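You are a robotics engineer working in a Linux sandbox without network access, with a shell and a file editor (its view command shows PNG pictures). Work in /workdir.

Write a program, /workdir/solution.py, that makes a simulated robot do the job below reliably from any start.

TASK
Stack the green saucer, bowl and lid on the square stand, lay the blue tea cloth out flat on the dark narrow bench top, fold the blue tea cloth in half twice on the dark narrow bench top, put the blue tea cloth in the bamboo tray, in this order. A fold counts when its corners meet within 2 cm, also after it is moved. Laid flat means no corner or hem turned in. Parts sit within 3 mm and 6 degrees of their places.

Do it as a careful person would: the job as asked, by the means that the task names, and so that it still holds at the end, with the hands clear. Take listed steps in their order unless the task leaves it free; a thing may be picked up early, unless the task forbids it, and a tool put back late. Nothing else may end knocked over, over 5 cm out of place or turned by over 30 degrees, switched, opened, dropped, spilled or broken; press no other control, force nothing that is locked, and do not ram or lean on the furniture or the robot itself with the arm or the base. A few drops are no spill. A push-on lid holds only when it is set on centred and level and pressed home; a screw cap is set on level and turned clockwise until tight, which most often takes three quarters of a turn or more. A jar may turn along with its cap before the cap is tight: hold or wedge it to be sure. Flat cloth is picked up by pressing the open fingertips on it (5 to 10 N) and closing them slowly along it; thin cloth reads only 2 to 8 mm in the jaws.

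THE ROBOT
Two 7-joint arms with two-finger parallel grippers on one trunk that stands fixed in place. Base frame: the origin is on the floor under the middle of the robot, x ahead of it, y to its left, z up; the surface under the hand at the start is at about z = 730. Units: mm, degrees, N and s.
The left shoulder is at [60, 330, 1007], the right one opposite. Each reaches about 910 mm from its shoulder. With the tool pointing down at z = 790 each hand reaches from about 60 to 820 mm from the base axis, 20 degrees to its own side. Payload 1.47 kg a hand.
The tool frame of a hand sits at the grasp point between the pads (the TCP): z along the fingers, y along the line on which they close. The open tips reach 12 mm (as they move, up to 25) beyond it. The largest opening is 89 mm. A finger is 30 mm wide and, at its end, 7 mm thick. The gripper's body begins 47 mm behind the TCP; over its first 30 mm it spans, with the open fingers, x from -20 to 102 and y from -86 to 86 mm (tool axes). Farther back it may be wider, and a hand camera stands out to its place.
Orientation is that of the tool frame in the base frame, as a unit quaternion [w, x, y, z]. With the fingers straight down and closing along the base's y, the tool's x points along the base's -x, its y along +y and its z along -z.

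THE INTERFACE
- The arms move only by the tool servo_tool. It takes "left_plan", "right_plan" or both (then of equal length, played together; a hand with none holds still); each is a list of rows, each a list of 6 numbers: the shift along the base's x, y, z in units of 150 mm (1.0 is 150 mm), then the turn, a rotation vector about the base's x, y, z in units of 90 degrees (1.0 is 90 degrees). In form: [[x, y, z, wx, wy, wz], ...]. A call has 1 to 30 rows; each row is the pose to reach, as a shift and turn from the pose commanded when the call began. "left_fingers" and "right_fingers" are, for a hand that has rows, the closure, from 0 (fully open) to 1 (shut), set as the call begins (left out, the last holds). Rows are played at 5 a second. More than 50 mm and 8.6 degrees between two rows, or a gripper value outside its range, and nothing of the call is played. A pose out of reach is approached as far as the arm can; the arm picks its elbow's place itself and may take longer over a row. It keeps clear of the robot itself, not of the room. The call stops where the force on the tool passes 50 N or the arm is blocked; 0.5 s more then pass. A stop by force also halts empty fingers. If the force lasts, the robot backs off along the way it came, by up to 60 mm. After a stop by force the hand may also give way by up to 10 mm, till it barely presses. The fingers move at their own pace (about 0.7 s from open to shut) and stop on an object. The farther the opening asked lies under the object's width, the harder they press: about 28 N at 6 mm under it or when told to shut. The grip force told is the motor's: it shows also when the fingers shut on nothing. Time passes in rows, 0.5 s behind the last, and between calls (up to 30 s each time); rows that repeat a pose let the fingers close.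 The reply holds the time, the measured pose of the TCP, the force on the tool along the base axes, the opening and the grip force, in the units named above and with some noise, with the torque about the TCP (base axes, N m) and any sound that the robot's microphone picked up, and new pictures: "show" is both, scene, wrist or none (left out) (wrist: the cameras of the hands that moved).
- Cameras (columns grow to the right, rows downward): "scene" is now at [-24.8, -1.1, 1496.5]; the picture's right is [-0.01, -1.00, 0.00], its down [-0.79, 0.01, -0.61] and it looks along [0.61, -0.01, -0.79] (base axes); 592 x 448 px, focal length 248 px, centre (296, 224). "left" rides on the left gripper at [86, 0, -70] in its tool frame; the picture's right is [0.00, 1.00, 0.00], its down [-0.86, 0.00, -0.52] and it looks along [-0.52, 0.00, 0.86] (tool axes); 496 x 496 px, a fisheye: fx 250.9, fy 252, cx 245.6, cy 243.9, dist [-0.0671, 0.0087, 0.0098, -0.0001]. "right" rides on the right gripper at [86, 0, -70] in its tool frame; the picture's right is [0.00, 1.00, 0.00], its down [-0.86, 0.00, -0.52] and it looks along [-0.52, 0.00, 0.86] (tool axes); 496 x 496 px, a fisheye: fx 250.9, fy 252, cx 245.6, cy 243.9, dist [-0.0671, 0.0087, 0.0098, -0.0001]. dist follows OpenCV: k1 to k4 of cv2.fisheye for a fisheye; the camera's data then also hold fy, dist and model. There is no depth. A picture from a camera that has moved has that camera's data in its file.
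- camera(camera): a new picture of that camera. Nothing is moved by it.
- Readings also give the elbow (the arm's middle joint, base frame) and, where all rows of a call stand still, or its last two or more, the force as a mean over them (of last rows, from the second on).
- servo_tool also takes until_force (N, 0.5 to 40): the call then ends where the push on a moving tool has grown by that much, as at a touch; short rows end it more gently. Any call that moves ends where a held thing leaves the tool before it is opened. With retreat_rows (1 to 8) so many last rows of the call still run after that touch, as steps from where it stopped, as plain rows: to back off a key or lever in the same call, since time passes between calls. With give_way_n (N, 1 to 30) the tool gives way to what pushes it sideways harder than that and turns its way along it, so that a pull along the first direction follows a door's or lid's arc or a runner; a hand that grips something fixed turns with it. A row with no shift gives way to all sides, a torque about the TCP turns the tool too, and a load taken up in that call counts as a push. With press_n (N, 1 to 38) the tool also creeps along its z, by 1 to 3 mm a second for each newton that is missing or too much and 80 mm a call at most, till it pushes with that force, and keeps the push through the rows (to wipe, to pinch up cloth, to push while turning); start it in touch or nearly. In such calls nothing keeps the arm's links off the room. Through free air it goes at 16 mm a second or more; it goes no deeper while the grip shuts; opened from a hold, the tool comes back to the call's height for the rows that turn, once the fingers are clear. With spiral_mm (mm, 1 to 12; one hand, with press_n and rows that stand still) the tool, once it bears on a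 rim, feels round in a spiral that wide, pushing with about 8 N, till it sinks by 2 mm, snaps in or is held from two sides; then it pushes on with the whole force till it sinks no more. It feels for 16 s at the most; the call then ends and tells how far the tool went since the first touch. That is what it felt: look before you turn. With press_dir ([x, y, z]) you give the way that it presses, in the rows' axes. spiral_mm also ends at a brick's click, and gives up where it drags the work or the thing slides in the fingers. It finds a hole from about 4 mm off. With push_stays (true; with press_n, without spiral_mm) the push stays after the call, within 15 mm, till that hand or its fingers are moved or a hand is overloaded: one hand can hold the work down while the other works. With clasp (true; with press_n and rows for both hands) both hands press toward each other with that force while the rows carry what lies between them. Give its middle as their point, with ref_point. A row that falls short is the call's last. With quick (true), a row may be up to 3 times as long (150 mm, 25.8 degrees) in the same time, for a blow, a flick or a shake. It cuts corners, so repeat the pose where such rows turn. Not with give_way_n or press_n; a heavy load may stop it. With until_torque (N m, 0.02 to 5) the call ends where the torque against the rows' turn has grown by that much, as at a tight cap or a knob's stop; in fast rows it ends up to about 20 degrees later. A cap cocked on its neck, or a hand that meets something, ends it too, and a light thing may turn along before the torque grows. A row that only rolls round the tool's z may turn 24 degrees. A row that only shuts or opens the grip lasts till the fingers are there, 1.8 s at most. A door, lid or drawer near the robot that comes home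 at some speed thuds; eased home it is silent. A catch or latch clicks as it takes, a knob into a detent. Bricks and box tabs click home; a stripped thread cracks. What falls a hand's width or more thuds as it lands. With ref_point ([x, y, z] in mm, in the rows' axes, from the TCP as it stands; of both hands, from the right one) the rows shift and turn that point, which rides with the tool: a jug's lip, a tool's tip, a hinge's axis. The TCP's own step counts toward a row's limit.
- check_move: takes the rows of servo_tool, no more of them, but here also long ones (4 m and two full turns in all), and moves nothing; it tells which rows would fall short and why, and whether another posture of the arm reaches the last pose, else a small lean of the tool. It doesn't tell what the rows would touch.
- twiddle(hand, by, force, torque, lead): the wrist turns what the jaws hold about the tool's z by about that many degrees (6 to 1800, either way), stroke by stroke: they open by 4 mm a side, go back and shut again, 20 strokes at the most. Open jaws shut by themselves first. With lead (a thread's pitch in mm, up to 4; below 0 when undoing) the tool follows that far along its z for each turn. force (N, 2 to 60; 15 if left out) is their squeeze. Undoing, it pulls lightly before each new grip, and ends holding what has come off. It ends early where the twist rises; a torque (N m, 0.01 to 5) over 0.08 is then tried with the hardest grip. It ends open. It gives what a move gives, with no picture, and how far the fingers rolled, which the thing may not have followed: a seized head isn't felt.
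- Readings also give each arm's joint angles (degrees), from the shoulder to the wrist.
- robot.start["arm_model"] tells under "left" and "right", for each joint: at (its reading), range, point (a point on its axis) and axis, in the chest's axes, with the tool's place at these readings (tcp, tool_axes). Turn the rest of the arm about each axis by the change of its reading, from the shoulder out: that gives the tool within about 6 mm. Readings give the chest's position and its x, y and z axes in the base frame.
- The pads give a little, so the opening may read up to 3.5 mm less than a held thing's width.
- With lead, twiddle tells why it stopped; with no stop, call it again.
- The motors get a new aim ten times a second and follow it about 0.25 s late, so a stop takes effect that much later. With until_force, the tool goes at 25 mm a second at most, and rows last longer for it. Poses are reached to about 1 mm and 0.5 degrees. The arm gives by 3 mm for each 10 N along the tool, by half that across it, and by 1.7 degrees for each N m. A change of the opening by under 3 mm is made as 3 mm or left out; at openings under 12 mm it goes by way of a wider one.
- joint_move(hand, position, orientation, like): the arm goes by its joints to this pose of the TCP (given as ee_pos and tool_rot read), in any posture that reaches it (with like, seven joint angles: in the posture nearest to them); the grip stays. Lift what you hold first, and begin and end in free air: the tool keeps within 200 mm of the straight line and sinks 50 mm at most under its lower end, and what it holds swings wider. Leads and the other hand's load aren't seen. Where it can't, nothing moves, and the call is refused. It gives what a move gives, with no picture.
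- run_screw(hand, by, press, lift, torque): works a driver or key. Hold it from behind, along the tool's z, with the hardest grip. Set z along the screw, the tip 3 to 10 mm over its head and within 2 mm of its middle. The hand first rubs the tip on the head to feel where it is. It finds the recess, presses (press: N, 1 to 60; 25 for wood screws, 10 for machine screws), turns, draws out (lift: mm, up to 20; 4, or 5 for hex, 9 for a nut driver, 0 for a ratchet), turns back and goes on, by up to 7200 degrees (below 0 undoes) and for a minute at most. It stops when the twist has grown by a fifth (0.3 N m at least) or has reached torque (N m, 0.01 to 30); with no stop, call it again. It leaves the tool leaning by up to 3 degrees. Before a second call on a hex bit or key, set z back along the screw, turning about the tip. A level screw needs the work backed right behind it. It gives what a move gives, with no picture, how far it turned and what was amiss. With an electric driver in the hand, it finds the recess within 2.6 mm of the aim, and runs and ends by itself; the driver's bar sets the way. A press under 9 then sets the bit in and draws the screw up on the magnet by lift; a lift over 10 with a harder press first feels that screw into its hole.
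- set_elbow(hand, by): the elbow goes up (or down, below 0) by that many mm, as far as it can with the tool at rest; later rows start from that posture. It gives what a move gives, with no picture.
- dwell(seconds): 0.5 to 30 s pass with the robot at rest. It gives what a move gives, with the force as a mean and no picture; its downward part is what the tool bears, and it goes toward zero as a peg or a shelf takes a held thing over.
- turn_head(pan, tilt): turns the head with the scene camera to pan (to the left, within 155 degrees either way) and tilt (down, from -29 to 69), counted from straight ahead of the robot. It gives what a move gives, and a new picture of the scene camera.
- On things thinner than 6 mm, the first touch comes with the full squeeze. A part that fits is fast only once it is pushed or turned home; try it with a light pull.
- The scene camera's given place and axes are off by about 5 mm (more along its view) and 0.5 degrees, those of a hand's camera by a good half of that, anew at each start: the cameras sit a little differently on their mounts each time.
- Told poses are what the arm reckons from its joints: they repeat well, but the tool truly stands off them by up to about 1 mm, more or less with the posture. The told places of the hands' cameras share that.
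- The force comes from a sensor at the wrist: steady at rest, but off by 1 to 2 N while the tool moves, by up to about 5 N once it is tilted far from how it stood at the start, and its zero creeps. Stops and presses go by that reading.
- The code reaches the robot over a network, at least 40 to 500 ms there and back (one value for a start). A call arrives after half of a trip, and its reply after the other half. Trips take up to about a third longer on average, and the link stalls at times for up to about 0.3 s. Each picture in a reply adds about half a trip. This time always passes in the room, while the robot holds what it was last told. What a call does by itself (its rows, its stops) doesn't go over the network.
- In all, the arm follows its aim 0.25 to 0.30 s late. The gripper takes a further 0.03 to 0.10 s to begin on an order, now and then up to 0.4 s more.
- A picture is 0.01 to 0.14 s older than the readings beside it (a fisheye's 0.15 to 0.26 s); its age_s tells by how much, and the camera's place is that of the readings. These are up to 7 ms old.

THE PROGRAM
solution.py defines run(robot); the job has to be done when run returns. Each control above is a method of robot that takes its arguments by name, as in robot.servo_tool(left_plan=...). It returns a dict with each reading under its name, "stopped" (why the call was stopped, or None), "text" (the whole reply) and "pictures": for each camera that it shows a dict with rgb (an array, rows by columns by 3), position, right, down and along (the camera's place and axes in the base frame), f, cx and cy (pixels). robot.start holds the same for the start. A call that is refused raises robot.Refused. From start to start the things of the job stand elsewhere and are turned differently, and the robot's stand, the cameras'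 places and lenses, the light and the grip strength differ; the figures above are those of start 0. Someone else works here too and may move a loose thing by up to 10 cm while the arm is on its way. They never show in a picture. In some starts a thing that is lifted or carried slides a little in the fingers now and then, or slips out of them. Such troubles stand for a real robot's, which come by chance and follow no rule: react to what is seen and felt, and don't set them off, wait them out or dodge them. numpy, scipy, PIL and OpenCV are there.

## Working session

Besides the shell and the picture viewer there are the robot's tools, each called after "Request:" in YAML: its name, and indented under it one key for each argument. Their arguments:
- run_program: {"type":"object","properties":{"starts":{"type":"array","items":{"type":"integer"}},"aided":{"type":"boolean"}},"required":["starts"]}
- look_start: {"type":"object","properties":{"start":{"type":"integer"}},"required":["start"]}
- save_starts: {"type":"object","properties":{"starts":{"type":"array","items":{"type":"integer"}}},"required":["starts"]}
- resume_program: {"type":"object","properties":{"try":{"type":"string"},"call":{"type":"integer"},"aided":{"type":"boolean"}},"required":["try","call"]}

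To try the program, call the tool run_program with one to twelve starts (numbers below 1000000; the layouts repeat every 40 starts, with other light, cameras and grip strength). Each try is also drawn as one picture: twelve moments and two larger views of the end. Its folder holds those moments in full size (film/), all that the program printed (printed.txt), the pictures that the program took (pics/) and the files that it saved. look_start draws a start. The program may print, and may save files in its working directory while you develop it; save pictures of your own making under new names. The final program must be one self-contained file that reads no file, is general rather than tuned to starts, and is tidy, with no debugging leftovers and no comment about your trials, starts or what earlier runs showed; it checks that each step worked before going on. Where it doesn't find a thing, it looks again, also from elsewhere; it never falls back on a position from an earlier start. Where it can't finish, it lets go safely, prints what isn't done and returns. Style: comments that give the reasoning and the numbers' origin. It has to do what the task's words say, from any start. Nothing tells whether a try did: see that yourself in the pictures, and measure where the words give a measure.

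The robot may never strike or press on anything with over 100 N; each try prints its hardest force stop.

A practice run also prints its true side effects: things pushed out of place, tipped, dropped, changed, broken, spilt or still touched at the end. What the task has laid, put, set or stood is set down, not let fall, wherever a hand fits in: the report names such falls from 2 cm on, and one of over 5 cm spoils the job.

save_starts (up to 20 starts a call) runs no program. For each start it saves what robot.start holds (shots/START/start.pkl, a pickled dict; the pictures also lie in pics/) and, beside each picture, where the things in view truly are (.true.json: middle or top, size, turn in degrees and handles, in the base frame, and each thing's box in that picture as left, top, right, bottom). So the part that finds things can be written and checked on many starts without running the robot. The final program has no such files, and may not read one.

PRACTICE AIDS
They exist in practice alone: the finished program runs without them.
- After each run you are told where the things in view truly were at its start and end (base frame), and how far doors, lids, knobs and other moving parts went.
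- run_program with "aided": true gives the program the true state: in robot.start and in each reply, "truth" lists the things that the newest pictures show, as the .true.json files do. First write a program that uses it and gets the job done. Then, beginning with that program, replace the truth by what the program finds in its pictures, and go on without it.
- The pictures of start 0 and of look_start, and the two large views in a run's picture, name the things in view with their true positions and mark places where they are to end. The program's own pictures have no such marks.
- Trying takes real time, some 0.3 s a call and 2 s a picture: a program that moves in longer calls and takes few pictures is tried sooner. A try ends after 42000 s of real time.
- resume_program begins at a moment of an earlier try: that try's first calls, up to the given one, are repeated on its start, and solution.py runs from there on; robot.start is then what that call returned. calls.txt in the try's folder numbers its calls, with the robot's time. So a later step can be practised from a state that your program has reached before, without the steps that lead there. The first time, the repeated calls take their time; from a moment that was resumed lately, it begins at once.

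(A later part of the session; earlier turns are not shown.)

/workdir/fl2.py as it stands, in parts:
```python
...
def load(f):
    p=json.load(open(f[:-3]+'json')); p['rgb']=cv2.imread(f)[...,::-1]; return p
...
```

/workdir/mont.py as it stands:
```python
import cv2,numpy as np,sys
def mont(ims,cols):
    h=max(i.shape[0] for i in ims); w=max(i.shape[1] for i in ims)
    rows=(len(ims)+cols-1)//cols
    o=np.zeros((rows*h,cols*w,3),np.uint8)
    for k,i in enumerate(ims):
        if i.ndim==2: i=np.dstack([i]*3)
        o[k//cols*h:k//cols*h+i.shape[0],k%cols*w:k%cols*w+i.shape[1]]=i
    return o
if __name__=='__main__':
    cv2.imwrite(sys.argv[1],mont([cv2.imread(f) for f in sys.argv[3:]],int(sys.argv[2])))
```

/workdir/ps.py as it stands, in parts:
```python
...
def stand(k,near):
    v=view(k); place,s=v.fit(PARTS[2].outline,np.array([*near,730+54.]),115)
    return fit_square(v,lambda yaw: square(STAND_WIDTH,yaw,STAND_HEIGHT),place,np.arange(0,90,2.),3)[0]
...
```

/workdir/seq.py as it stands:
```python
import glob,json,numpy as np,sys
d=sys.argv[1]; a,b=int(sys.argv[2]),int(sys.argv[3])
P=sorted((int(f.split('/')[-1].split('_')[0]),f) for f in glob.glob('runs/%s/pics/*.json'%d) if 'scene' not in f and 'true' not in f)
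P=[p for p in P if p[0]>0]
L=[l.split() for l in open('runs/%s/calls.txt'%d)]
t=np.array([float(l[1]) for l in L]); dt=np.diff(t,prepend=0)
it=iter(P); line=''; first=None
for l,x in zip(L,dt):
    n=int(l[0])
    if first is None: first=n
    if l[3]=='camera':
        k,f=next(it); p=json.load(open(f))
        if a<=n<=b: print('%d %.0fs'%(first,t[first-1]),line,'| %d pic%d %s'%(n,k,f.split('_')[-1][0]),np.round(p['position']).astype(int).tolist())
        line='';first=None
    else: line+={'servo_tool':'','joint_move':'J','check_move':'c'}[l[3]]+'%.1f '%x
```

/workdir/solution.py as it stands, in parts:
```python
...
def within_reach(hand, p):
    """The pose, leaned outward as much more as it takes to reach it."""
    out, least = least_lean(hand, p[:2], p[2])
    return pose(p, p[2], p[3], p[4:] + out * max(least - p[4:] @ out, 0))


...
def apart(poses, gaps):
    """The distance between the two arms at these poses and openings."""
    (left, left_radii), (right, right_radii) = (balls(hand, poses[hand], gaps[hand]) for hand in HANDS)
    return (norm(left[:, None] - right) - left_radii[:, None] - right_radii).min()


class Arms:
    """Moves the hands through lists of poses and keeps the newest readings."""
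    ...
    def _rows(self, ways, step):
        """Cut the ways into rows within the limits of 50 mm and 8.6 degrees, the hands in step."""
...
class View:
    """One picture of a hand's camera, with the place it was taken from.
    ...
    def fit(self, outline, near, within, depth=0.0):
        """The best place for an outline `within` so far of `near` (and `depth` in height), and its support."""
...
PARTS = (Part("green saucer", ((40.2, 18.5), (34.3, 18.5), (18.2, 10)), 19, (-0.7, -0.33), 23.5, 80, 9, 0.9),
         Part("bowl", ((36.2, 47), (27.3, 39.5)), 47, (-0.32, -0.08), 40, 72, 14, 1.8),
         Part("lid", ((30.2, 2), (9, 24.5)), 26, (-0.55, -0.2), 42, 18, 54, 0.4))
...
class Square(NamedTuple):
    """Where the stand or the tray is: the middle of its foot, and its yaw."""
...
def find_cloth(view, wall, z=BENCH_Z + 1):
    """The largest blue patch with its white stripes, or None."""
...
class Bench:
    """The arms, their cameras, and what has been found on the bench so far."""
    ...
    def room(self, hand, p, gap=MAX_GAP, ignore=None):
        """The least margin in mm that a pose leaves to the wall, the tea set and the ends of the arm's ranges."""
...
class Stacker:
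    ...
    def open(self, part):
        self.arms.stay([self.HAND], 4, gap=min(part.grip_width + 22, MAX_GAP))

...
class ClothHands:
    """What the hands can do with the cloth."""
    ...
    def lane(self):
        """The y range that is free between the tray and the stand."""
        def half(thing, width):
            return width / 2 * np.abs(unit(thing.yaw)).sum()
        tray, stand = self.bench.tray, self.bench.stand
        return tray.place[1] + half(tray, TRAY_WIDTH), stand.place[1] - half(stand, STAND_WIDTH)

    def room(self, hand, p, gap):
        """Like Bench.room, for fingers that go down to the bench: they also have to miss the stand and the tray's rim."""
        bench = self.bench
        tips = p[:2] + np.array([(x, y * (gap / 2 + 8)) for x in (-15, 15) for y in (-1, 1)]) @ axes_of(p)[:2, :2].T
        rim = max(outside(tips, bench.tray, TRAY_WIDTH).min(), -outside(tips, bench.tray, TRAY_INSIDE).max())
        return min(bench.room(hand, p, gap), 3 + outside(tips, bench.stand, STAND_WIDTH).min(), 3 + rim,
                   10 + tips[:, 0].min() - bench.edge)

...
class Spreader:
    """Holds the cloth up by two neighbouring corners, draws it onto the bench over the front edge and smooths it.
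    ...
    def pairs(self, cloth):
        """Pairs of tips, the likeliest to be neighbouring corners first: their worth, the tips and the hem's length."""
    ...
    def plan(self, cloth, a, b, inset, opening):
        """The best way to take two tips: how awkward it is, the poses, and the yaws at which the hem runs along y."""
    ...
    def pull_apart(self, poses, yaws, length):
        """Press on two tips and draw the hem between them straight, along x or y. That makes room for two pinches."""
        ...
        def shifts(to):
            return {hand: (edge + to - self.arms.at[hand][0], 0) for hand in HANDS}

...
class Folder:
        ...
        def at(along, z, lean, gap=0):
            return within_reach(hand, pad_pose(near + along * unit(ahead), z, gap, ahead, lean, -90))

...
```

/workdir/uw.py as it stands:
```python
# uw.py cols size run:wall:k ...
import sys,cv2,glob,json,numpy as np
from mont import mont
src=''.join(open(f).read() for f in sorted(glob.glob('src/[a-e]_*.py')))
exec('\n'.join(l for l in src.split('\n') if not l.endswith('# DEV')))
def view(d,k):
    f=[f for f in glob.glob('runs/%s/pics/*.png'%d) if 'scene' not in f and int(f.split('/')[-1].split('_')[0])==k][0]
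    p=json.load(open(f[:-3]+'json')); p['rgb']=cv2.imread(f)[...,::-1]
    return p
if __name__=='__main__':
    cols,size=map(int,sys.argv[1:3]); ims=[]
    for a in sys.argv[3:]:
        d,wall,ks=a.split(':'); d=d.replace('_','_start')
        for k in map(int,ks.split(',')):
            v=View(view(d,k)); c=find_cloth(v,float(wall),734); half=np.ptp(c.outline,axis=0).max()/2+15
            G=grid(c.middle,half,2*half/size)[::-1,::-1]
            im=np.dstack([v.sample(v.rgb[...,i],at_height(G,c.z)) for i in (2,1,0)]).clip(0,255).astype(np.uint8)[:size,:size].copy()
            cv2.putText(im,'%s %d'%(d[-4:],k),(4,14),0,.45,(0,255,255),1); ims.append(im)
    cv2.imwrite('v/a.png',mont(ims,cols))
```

```bash
cd /workdir && python seq.py 094_start8027 600 1500 | cut -c1-200
```

```text
599 1339s 2.0 1.9 1.9 1.3 2.1 3.6 J1.0 2.3  | 607 pic667 l [661, -59, 1038]
608 1356s 2.6 3.7 2.0  | 611 pic672 l [548, 14, 835]
612 1364s 2.0 1.9 2.3 2.0 3.7 J0.9 2.3  | 619 pic680 l [659, -56, 1034]
620 1379s 1.7  | 621 pic682 l [655, -59, 1045]
622 1382s 2.7  | 623 pic684 l [428, -59, 1043]
624 1385s 3.4 3.9 2.2  | 627 pic688 l [660, 28, 832]
628 1393s 2.0 6.3 1.8 2.7 2.7 4.1 1.7 2.4 3.8 J1.4 2.3  | 639 pic700 r [610, -55, 1032]
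640 1427s 4.6 2.9  | 642 pic703 r [696, 2, 829]
643 1432s 2.0 3.1 1.9 4.9 2.1  | 648 pic710 r [622, -66, 1031]
649 1448s 3.9 J1.0 4.1  | 652 pic714 l [631, -72, 1035]
653 1459s 5.9 1.9 4.0 2.7 1.9 4.3 1.7 2.1 1.7 2.0 5.1 2.1  | 665 pic727 r [697, -198, 1033]
666 1492s 3.0 J2.2 5.3 2.1  | 670 pic732 l [633, -68, 1036]
671 1508s 6.1 1.7 5.3 2.5 2.9 1.9 1.9 4.1 2.0 3.7 J1.5 5.1 2.3  | 684 pic747 l [645, -72, 1031]
685 1549s 6.0 1.9 3.5 2.7 1.9 1.9 5.1 2.0 3.7 J1.0 5.1 2.2  | 697 pic760 l [655, -86, 1033]
698 1585s 4.7 3.9 2.3 1.9 6.3 1.3 4.3 1.2 2.7 2.3 c0.1 c0.2 1.5 6.1 1.9 2.5 2.0 3.5 2.1 3.5 J1.0 2.1  | 720 pic784 l [647, -55, 1035]
721 1642s 4.8 J1.4 4.9 2.1 2.1 1.8 1.9 3.0 1.9 4.3 J2.0 4.1  | 733 pic797 l [642, -54, 1036]
734 1678s 5.8 2.3 5.1 3.8 2.5 1.9 4.7 1.9 3.7 J1.2 5.2 2.2  | 746 pic811 l [646, -70, 1031]
747 1716s 3.7 3.7 2.3 1.9 2.3 1.9 3.7 J0.9 2.3  | 756 pic821 l [657, -62, 1034]
757 1739s 3.9 3.9 2.6 1.9 6.3 1.3 3.9 2.0 2.6 2.4 c0.1 c0.1 1.5 6.1 1.9 2.5 2.8 3.5 2.0 3.7 J1.1 2.0  | 779 pic845 l [647, -54, 1034]
780 1796s 2.5 2.0 1.9 1.9 2.9 1.9 3.9  | 787 pic853 l [640, -54, 1033]
788 1817s 6.0 3.9 2.5 1.9 1.9 4.7 1.8 3.7 J1.1 5.1 2.1  | 799 pic865 l [634, -55, 1031]
800 1849s 3.0 3.9 2.3 1.9 6.3 1.3 3.9 1.0 2.7 2.3 c0.2 c0.1 1.5 6.1 1.9 2.5 2.3 3.5 2.1 3.7 J1.0 2.1  | 822 pic889 l [646, -54, 1035]
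823 1904s 2.4 2.1 1.9 1.9 2.0 1.5 2.0 2.3  | 831 pic898 l [641, -54, 1032]
832 1920s 2.9 3.5 2.2  | 835 pic902 l [739, 20, 835]
836 1928s 2.0 1.8 2.5 1.9 2.9 J0.9 2.3  | 843 pic910 l [648, -54, 1033]
844 1943s 2.6 3.7 2.2  | 847 pic914 l [749, 30, 835]
848 1951s 1.9 1.9 1.1 2.1 3.7 J0.9 2.2  | 855 pic922 l [652, -56, 1035]
856 1965s 1.7  | 857 pic924 l [657, -57, 1046]
858 1968s 2.7  | 859 pic927 l [430, -59, 1045]
860 1971s 3.4 3.6 2.3  | 863 pic931 l [659, 30, 832]
864 1979s 1.9 6.3 1.3 2.7 2.7 4.1 1.5 1.9 3.6 J1.7 2.3  | 875 pic943 r [611, -54, 1033]
876 2012s 4.8 2.1  | 878 pic946 r [696, 1, 830]
879 2017s 2.0 3.1 1.8 4.7 2.3  | 884 pic952 r [621, -66, 1031]
885 2033s 3.9 J1.0 4.1  | 888 pic956 l [626, -84, 1035]
889 2042s 4.4 4.3 2.3 1.8 6.3 1.3 4.3 1.1 2.5 2.3 c0.1 c0.2 1.6 6.1 1.8 2.5 2.1 3.5 2.1 3.7 J1.1 2.5  | 911 pic980 l [646, -55, 1034]
912 2100s 3.6 3.9 2.3 1.9 6.3 1.3 3.9 1.0 2.7 2.3 c0.1 c0.2 1.6 6.1 1.8 2.5 2.1 3.5 2.1 3.7 J1.3 2.5  | 934 pic1003 l [646, -54, 1035]
935 2157s 4.1 2.0 1.9 1.9 4.3 1.4 2.1 4.5  | 943 pic1012 l [641, -54, 1034]
944 2181s 5.6 3.5 4.9 2.5 1.9 1.9 4.1 2.0 4.5 J1.0 4.7 4.1  | 956 pic1026 l [662, -34, 1034]
957 2219s 2.8 2.1 1.9 1.8 1.9 2.9 2.0 4.1  | 965 pic1035 l [641, -54, 1034]
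966 2238s 3.0 4.1 2.3 1.9 6.3 1.3 3.9 0.9 2.7 2.3 c0.1 c0.2 1.4 6.1 1.9 1.9 2.5 2.3 3.5 2.1 3.7 J1.0 2.1  | 989 pic1059 l [646, -54, 1034]
990 2296s 3.0 4.1 2.4  | 993 pic1063 l [734, 33, 837]
994 2305s 2.0 1.9 1.5 1.9 3.7 J0.9 2.3  | 1001 pic1072 l [662, -53, 1036]
1002 2320s 2.6 3.7 2.0  | 1005 pic1076 l [540, 25, 834]
1006 2327s 1.9 1.9 1.5 2.0 3.6 J0.9 2.3  | 1013 pic1084 l [659, -54, 1035]
1014 2342s 1.7  | 1015 pic1086 l [657, -53, 1045]
1016 2344s 2.7  | 1017 pic1088 l [429, -54, 1044]
1018 2348s 3.3 3.7 2.3  | 1021 pic1092 l [656, 36, 832]
1022 2356s 2.0 1.9 1.3 2.7 2.6 4.2 1.5 2.5 3.7 J1.6 3.1  | 1033 pic1104 r [610, -54, 1033]
1034 2386s 4.7 2.1  | 1036 pic1107 r [693, 2, 830]
1037 2390s 2.0 1.8 3.1 1.9 4.9 2.1  | 1043 pic1114 r [622, -66, 1032]
1044 2408s 3.9 J1.0 4.1  | 1047 pic1118 l [632, -64, 1035]
1048 2418s 5.0 4.9 2.3 1.9 6.3 1.3 5.0 1.3 2.7 2.3 c0.2 c0.1 1.5 6.1 1.9 2.4 2.1 3.6 2.0 3.7 J0.9 2.2  | 1070 pic1142 l [647, -54, 1036]
1071 2476s 2.5 2.1 1.9 3.3 1.9 1.9  | 1077 pic1149 l [641, -54, 1034]
1078 2492s 5.2 2.0 3.5 2.5 1.9 2.3 1.3 3.9 1.5 2.7 2.3 c0.2 c0.1 1.6 6.1 1.9 2.5 2.0 3.6 1.9 3.7 J1.0 5.0 2.0  | 1102 pic1174 l [646, -54, 1035]
1103 2550s 2.5 2.1 1.9 1.8 2.5 2.0 1.9  | 1110 pic1183 l [642, -54, 1035]
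1111 2566s 3.3 4.4 2.4 1.8 1.9 2.6 2.0 3.7 J1.0 2.1  | 1121 pic1194 l [663, -51, 1035]
1122 2591s 3.4 3.6 2.3 2.0 2.3 1.3 1.7 1.3 2.0 1.3 1.9 4.7 2.0  | 1135 pic1208 r [696, -200, 1033]
1136 2621s 3.0 J2.2 2.2  | 1139 pic1212 l [677, -48, 1038]
1140 2628s 2.6 2.1 1.9 1.9 1.9 1.9 1.9  | 1147 pic1220 l [641, -54, 1035]
1148 2643s 3.0 5.4 1.7 2.3 1.9 1.9 1.5 2.0 3.5 J1.6 2.1  | 1159 pic1232 l [652, -52, 1035]
1160 2670s 2.8 3.8 2.3 1.9 2.3 1.3 2.5 1.2 1.9 1.3 2.1 4.7 2.0  | 1173 pic1247 r [698, -200, 1032]
1174 2700s 3.0 J2.1 1.9  | 1177 pic1251 l [661, -51, 1035]
1178 2707s 2.3 2.1 1.9 1.9 1.9 1.3 2.0 1.9  | 1186 pic1260 l [642, -54, 1034]
1187 2723s 3.2 4.9 1.9 3.1 1.9 2.5 1.3 1.7 1.3 2.0 1.3 1.9 4.9 1.9  | 1201 pic1275 r [696, -200, 1033]
1202 2757s 3.0 J1.5 2.3  | 1205 pic1279 l [643, -52, 1035]
1206 2763s 2.4 2.1 1.9 1.9 1.8 0.9 2.1 1.9  | 1214 pic1288 l [641, -54, 1034]
1215 2779s 3.0 4.9 2.1 2.3 1.8 2.3 1.3 1.7 1.3 2.0 1.3 2.1 4.6 2.1  | 1229 pic1303 r [698, -200, 1034]
1230 2812s 3.0 J1.5 2.3  | 1233 pic1307 l [641, -52, 1035]
1234 2819s 2.8 2.1 1.9 1.9 1.8 0.9 1.9 1.9  | 1242 pic1316 l [641, -53, 1033]
1243 2834s 2.6 5.9 2.2 2.5 1.9 2.2 1.3 1.7 1.3 1.9 1.3 1.9 5.0 2.1  | 1257 pic1332 r [696, -200, 1034]
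1258 2868s 3.0 J1.6 1.9  | 1261 pic1336 l [641, -53, 1035]
1262 2874s 2.3 2.1 2.0 1.9 1.9 0.9 1.9 1.9  | 1270 pic1345 l [641, -53, 1034]
1271 2890s 3.0 4.9 2.2 3.1 2.5 2.6 1.3 1.7 1.3 1.9 1.3 1.9 4.7 2.3  | 1285 pic1360 r [698, -199, 1034]
1286 2924s 3.0 J1.6 2.3  | 1289 pic1364 l [640, -54, 1034]
1290 2931s 2.4 2.1 1.9 1.9 1.9 0.9 2.1 1.9  | 1298 pic1373 l [642, -54, 1034]
1299 2946s 2.6 4.9 2.3 2.3 1.9 2.3 1.3 1.7 1.2 1.9 1.3 1.9 4.8 2.3  | 1313 pic1388 r [698, -199, 1033]
1314 2980s 3.1 J1.5 2.0  | 1317 pic1392 l [638, -54, 1034]
1318 2986s 2.4 2.1 1.8 1.9 1.9 0.9 1.9 1.9  | 1326 pic1402 l [640, -53, 1034]
1327 3001s 2.6 4.9 2.5 2.2 2.0 2.5 1.3 1.6 1.3 1.9 1.3 1.9 4.7 2.6  | 1341 pic1417 r [696, -201, 1033]
1342 3035s 3.0 J1.7 1.9  | 1345 pic1421 l [637, -52, 1035]
1346 3041s 2.4 2.1 2.0 1.9 1.9 3.6 1.9 4.3  | 1354 pic1430 l [641, -54, 1034]
1355 3064s 5.6 2.7 5.6 2.3 2.7 1.9 2.0 2.9 2.7 3.9 J1.5 4.9 2.2  | 1368 pic1444 l [651, -46, 1033]
1369 3103s 3.1 2.1 1.9 1.9 1.8 3.3 2.0 4.2  | 1377 pic1453 l [641, -54, 1035]
1378 3125s 5.3 2.1 4.5 2.5 1.9 2.1 1.3 1.7 1.3 1.9 1.2 1.9 5.1 2.3  | 1392 pic1469 r [697, -200, 1033]
1393 3158s 3.0 J2.2 4.9 2.2  | 1397 pic1474 l [678, -52, 1038]
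1398 3172s 4.3 J1.6 4.1 2.1 1.9 1.9 1.9 2.7 3.9 J1.2 4.1  | 1409 pic1486 l [642, -54, 1035]
1410 3204s 5.9 5.1 1.7 2.5 1.9 1.9 2.1 1.9 3.7 J1.4 5.1 2.0  | 1422 pic1499 l [620, -42, 1034]
1423 3238s 4.6 3.6 2.4 1.8 6.3 1.3 4.3 1.7 2.7 2.3 c0.2 c0.1 1.5 6.1 1.9 1.8 2.5 2.1 3.5 2.0 4.0 J1.0 2.1  | 1446 pic1523 l [647, -54, 1035]
1447 3296s 2.7 2.0 1.9 1.9 1.9 3.9 1.9 5.1  | 1455 pic1533 l [641, -55, 1034]
1456 3320s 5.4 2.1 4.8 2.3 1.9 1.9 2.5 2.0 3.5 J1.8 4.9 2.1  | 1468 pic1546 l [664, -62, 1037]
1469 3356s 6.0 4.8 3.5 2.3 1.9 1.9 1.7 1.9 1.7 1.8 5.1 3.5  | 1481 pic1559 r [696, -200, 1032]
1482 3389s 3.1 J1.7 5.8  | 1485 pic1563 l [668, -52, 1036]
```

```bash
cd /workdir && python ur.py 094_start8027 947 0 2300 right | grep -v -E '^\S+ r \[ *[0-9.]+ +-(1|2)[0-9][0-9]' | cut -c1-120; python uw.py 4 320 094_8027:947:700,710,714,732,943,952,1104,1114; cat > pa.py <<'E'
import cv2,glob,json,numpy as np
exec(open('solution.py').read())
def view(k):
    f=[f for f in glob.glob('runs/094_start8027/pics/*.png') if 'scene' not in f and int(f.split('/')[-1].split('_')[0])==k][0]
    p=json.load(open(f[:-3]+'json')); p['rgb']=cv2.imread(f)[...,::-1]; return View(p)
b=Bench.__new__(Bench); b.arms=A=Arms.__new__(Arms); A.wall=947.
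b.tray=Square(np.array([700,-255,730.]),0.); b.stand=Square(np.array([719,240,730.]),23.)
v=view(714); place,s=v.fit(PARTS[2].outline,np.array([719,240,784.]),60); print('lid',place.round(),s)
b.stand=Square(np.array([*place[:2],730]),23.); b.parts={p:b.stand.place+[0,0,p.seat] for p in PARTS}
H=ClothHands(b); S=Spreader(H); c=find_cloth(v,947); print('lane',H.lane())
for worth,a,bb,L in S.pairs(c)[:3]:
    aw,poses,yaws=S.plan(c,a,bb,16,0); print('%.2f'%worth,a.place.round(),bb.place.round(),L,'awkward %.0f'%aw)
    if poses is None: continue
    H.touch=lambda p,*x: setattr(A,'at',dict(p))
    def slide(shifts,f,turns,step):
        rows=A._rows({h:[within_reach(h,A.at[h]+[*sh,0,turns[h],0,0])] for h,sh in shifts.items()},step)
        for i,(l,r) in enumerate(zip(rows['left'],rows['right'])):
            if i%3==0 or i in(16,17): print('  ',i+1,l.round(),r.round(),'room %.0f %.0f apart %.0f'%(H.room('left',l,0),H.room('right',r,0),apart({'left':l,'right':r},{'left':0,'right':0})))
    H.slide=slide; S.pull_apart(poses,yaws,L)
E
python pa.py
```

```text
125 r [672. -68.] d 123 49 w 57 64 dd 34 dent 4.7 yaw 2  
295 r [661. -94.] d 334 8 w 158 221 dd 63 dent 29.7 yaw -3  
328 r [642. -92.] d 225 198 w 153 81 dd 144 dent 28.6 yaw 3  
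361 r [642. -88.] d 219 194 w 131 80 dd 115 dent 24.7 yaw -1  
462 r [611.   1.] d 137 142 w 275 272 dd 9 dent 9.4 yaw -0 H 
472 r [628.  -7.] d 255 254 w 142 140 dd 6 dent 5.8 yaw 1 H 
480 r [630.  -5.] d 258 257 w 141 141 dd 5 dent 6.6 yaw 1 H 
504 r [691.  -2.] d 138 144 w 146 136 dd 4 dent 6.7 yaw -1 P X
700 r [612.   3.] d 136 141 w 274 273 dd 8 dent 7.3 yaw -0 H 
710 r [631. -17.] d 267 237 w 141 140 dd 12 dent 7.3 yaw -9  
727 r [637. -66.] d 205 308 w 73 72 dd 19 dent 43.2 yaw -3  
943 r [610.   0.] d 139 139 w 275 276 dd 3 dent 4.8 yaw 1 H 
952 r [626. -30.] d 278 214 w 140 146 dd 30 dent 13.6 yaw -29  
1104 r [606.   2.] d 149 135 w 271 277 dd 6 dent 9.9 yaw 1 H 
1114 r [632. -10.] d 265 243 w 153 133 dd 10 dent 3.4 yaw -6  
1208 r [711. -88.] d 92 85 w 83 97 dd 6 dent 4.5 yaw 2  
1247 r [687. -89.] d 82 98 w 82 90 dd 10 dent 5.5 yaw -2  
1275 r [663. -85.] d 94 85 w 84 91 dd 26 dent 10.1 yaw -4  
1303 r [660. -85.] d 93 89 w 84 95 dd 21 dent 9.3 yaw -7  
1332 r [661. -87.] d 93 91 w 85 97 dd 2 dent 5.0 yaw -6  
1360 r [659. -87.] d 92 96 w 85 98 dd 0 dent 6.3 yaw -8  
1388 r [655. -88.] d 89 94 w 82 93 dd 4 dent 4.6 yaw -10  
1417 r [657. -87.] d 94 103 w 81 93 dd 8 dent 5.1 yaw -10  
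1469 r [698. -91.] d 200 162 w 100 40 dd 35 dent 43.5 yaw 12  
1559 r [672. -84.] d 124 84 w 93 71 dd 50 dent 11.0 yaw 7  
1654 r [605.   2.] d 147 135 w 283 280 dd 5 dent 12.2 yaw 2 H 
1664 r [631.  -5.] d 263 251 w 150 133 dd 6 dent 4.2 yaw -4 H 
1673 r [631.  -5.] d 261 257 w 150 134 dd 1 dent 4.4 yaw -1 H 
1697 r [695. -10.] d 135 147 w 154 135 dd 5 dent 9.4 yaw 1 P X
1902 r [693. -91.] d 123 238 w 84 90 dd 47 dent 11.4 yaw -17  
2099 r [610.   1.] d 140 139 w 277 274 dd 0 dent 6.7 yaw 0 H 
2109 r [629.  -7.] d 259 248 w 142 134 dd 3 dent 4.0 yaw -2 H 
2118 r [631.  -6.] d 263 252 w 142 135 dd 9 dent 5.1 yaw -0 H 
2142 r [691.  -8.] d 138 145 w 143 135 dd 2 dent 6.0 yaw 2 PQ 
2145 r [695. -62.] d 148 132 w 38 35 dd 14 dent 7.4 yaw 1  
2155 r [560.  -6.] d 115 120 w 141 140 dd 1 dent 3.8 yaw 1 P 
2158 r [561. -60.] d 97 133 w 43 48 dd 4 dent 8.3 yaw 6  
lid [750. 298. 784.] 0.30846812649559374
lane (np.float64(-160.0), np.float64(219.31065711419853))
2.50 [ 740. -108.] [768.  29.] 270.0 awkward 11
   1 [747.  20. 730. 258.   7. -15.] [ 727.  -86.  730. -279.    1.    6.] room 95 61 apart 52
   4 [748.  38. 730. 260.   7. -15.] [ 731.  -86.  730. -278.    2.    6.] room 78 61 apart 70
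   7 [748.  56. 730. 262.   7. -15.] [ 734.  -86.  730. -277.    2.    6.] room 62 61 apart 89
   10 [749.  74. 730. 263.   7. -15.] [ 738.  -86.  730. -275.    3.    7.] room 49 62 apart 107
   13 [750.  92. 730. 265.   7. -15.] [ 741.  -86.  730. -274.    4.    7.] room 35 62 apart 126
   16 [750. 110. 730. 267.   7. -15.] [ 745.  -86.  730. -273.    4.    7.] room 22 62 apart 144
   17 [751. 116. 730. 267.   7. -15.] [ 746.  -86.  730. -272.    5.    7.] room 18 62 apart 150
   18 [751. 122. 730. 268.   7. -15.] [ 747.  -86.  730. -272.    5.    7.] room 12 62 apart 156
   19 [751. 128. 730. 268.   7. -15.] [ 748.  -86.  730. -271.    5.    7.] room 6 62 apart 163
   22 [752. 146. 730. 270.   7. -15.] [ 752.  -86.  730. -270.    6.    8.] room -1 62 apart 181
2.38 [768.  29.] [501.  73.] 270.0 awkward 10
   1 [522.  52. 730. 172.   0.   0.] [ 749.   21.  730. -192.   12.   14.] room 16 99 apart 40
   4 [530.  54. 730. 175.   0.   0.] [ 759.   34.  730. -188.   15.   16.] room 24 101 apart 33
   7 [538.  56. 730. 178.   0.   0.] [ 769.   48.  730. -183.   19.   18.] room 33 104 apart 27
1.91 [ 740. -108.] [501.  73.] 270.0 awkward 0
   1 [520.  52. 730. 171.   0.   0.] [728. -80. 730. -96.   3.   1.] room 14 67 apart 57
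   4 [523.  52. 730. 172.   0.   0.] [734. -64. 730. -85.   5.   3.] room 17 84 apart 35
   7 [526.  53. 730. 173.   0.   0.] [739. -47. 730. -73.   8.   4.] room 20 99 apart 15
   10 [529.  54. 730. 174.   0.   0.] [745. -31. 730. -61.  11.   5.] room 23 115 apart -3
   13 [531.  54. 730. 175.   0.   0.] [751. -14. 730. -50.  13.   7.] room 26 132 apart -18
   16 [534.  55. 730. 176.   0.   0.] [757.   2. 730. -38.  16.   8.] room 29 140 apart -28
   17 [535.  55. 730. 177.   0.   0.] [759.   7. 730. -35.  17.   9.] room 30 139 apart -31
   18 [536.  55. 730. 177.   0.   0.] [761.  13. 730. -31.  17.   9.] room 31 139 apart -32
   19 [537.  55. 730. 177.   0.   0.] [763.  18. 730. -27.  18.  10.] room 32 140 apart -33
   22 [540.  56. 730. 179.   0.   0.] [768.  35. 730. -15.  21.  11.] room 35 112 apart -30
   25 [543.  56. 730. 180.   0.   0.] [774.  51. 730.  -4.  23.  12.] room 38 80 apart -22
```

View /workdir/v/a.png

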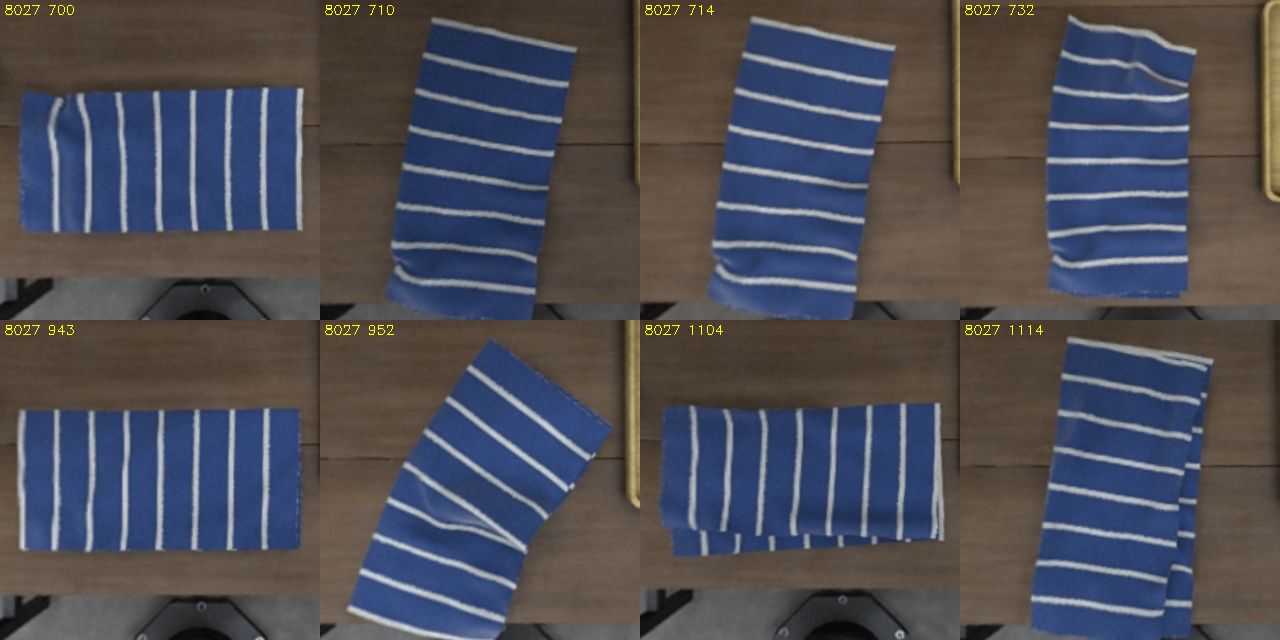

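View /workdir/v/flat94.png

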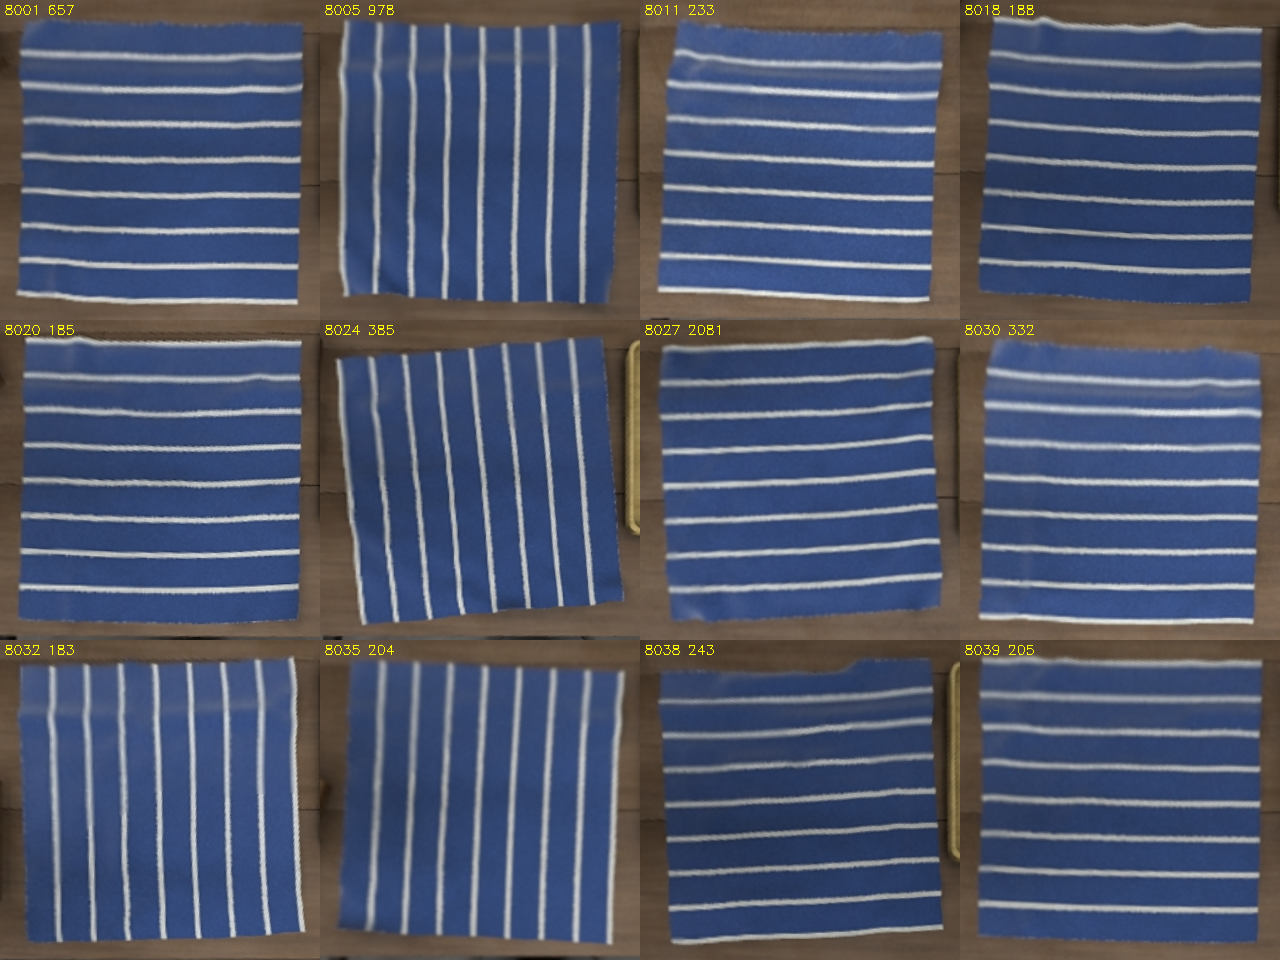

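View /workdir/v/end94.png

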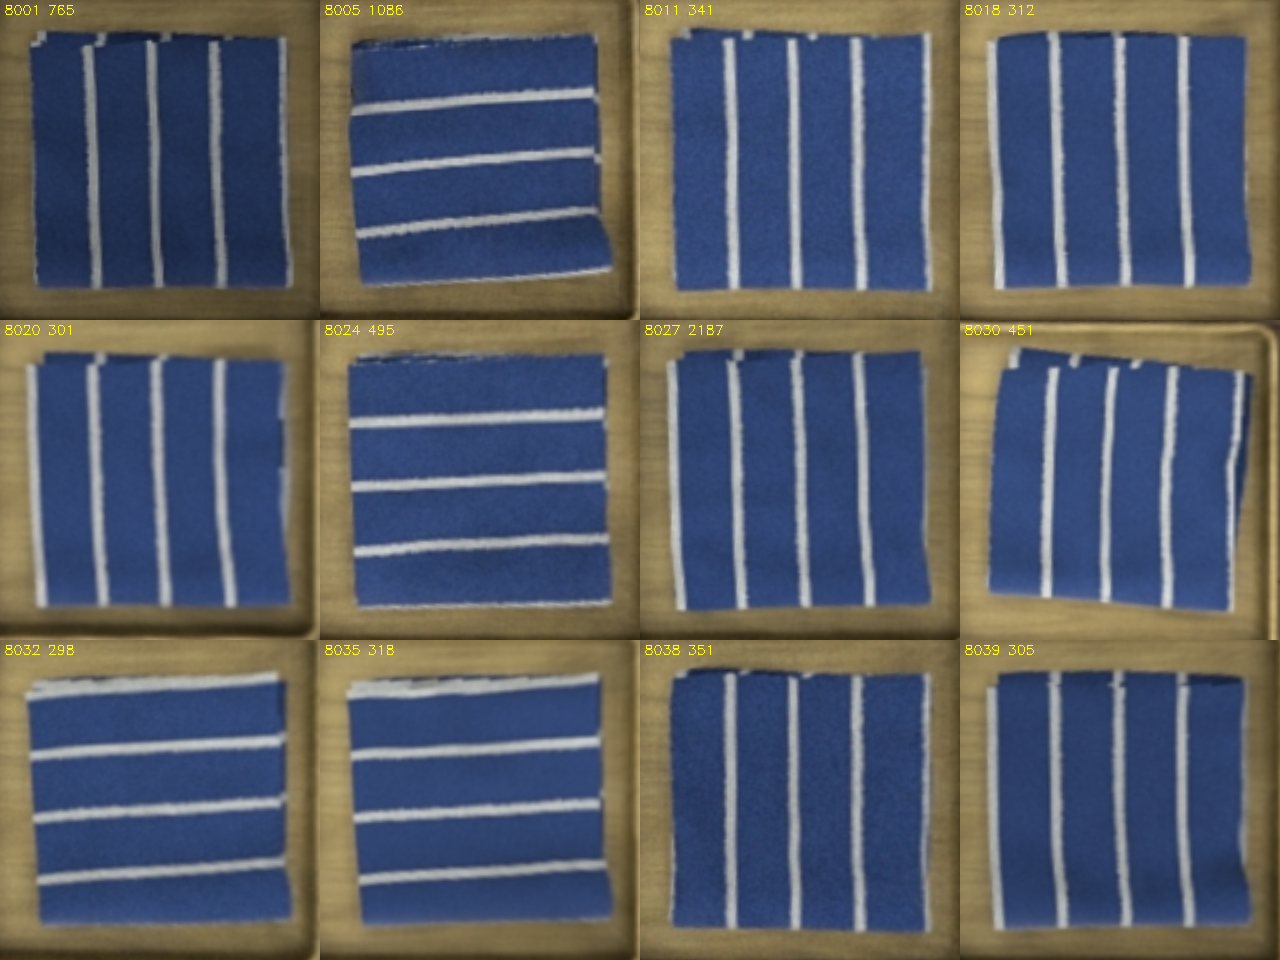

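```bash
cd /workdir && cmp solution.py cand_092.py && echo same && wc -l solution.py && ls && python -c "import ast,sys; ast.parse(open('solution.py').read()); print('parses')"
```

```text
same
1901 solution.py
__pycache__
an.py
cand_087.py
cand_088.py
cand_089.py
cand_090_bad.py
cand_091.py
cand_092.py
cc.py
cv.py
dev
dl.sh
e92.py
e93.py
ed.py
f2.py
f3.py
fallback_083.py
fe.py
fe.txt
final_091.py
fl.py
fl2.py
ft.py
hg.py
hv.py
kin.py
ks.txt
last.sh
lay.py
lg.py
ll.py
lp.py
ls1.py
lv.py
m91.py
m94.py
mk.sh
mkfinal.sh
mont.py
mv.py
mv2.py
ov.py
pa.py
pe.pkl
pe.py
pe2.py
pe3.py
pics
pr.sh
ps.py
ps2.py
ps3.py
ps4.py
pv.py
rc.py
runs
rv.py
sc.pkl
sc.py
seq.py
shots
show.py
sm.py
sm.sh
solution.py
src
src_old1
src_old10
src_old11
src_old12
src_old13
src_old2
src_old3
src_old4
src_old5
src_old6
src_old7
src_old8
src_old9
start0
t10.py
t11.py
t12.py
t13.py
t14.py
t15.py
t16.py
t17.py
t18.py
t19.py
t2.py
t20.py
t21.py
t3.py
t4.py
t5.py
t6.py
t7.py
t8.py
t9.py
tab.py
tv.py
ur.py
uv.py
uw.py
v
parses
```

```bash
cd /workdir && grep -n -i -E "open\(|truth|pickle|\.save|imwrite|debug|TODO|start [0-9]|trial|earlier run" solution.py | head -30; grep -n "print(" solution.py
```

```text
602:    def lies_open(self):
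926:    def open(self, part):
930:        self.open(part)
1052:        self.open(part)
1610:                    self.fetch(cloth, -cloth.yaw * cloth.lies_open())
1614:                elif cloth.lies_open() and idle < (4 if cloth.is_flat(dent=16) else 2):
1037:            print(f"The {part.name} has slid in the fingers; setting it down to take it anew.")
1620:                print(f"Spreading the cloth: {trouble}; looking again.")
1654:                print(f"Folding the cloth: {trouble}; looking again.")
1825:            print("The tray is no longer where it was; looking for it.")
1878:                print("The folds are not neat; laying the cloth flat again.")
1900:            print(f"Stopping: {trouble}.")
1901:    print("Not done: " + "; ".join(job.left_to_do) + "." if job.left_to_do else "The job is done.")
```

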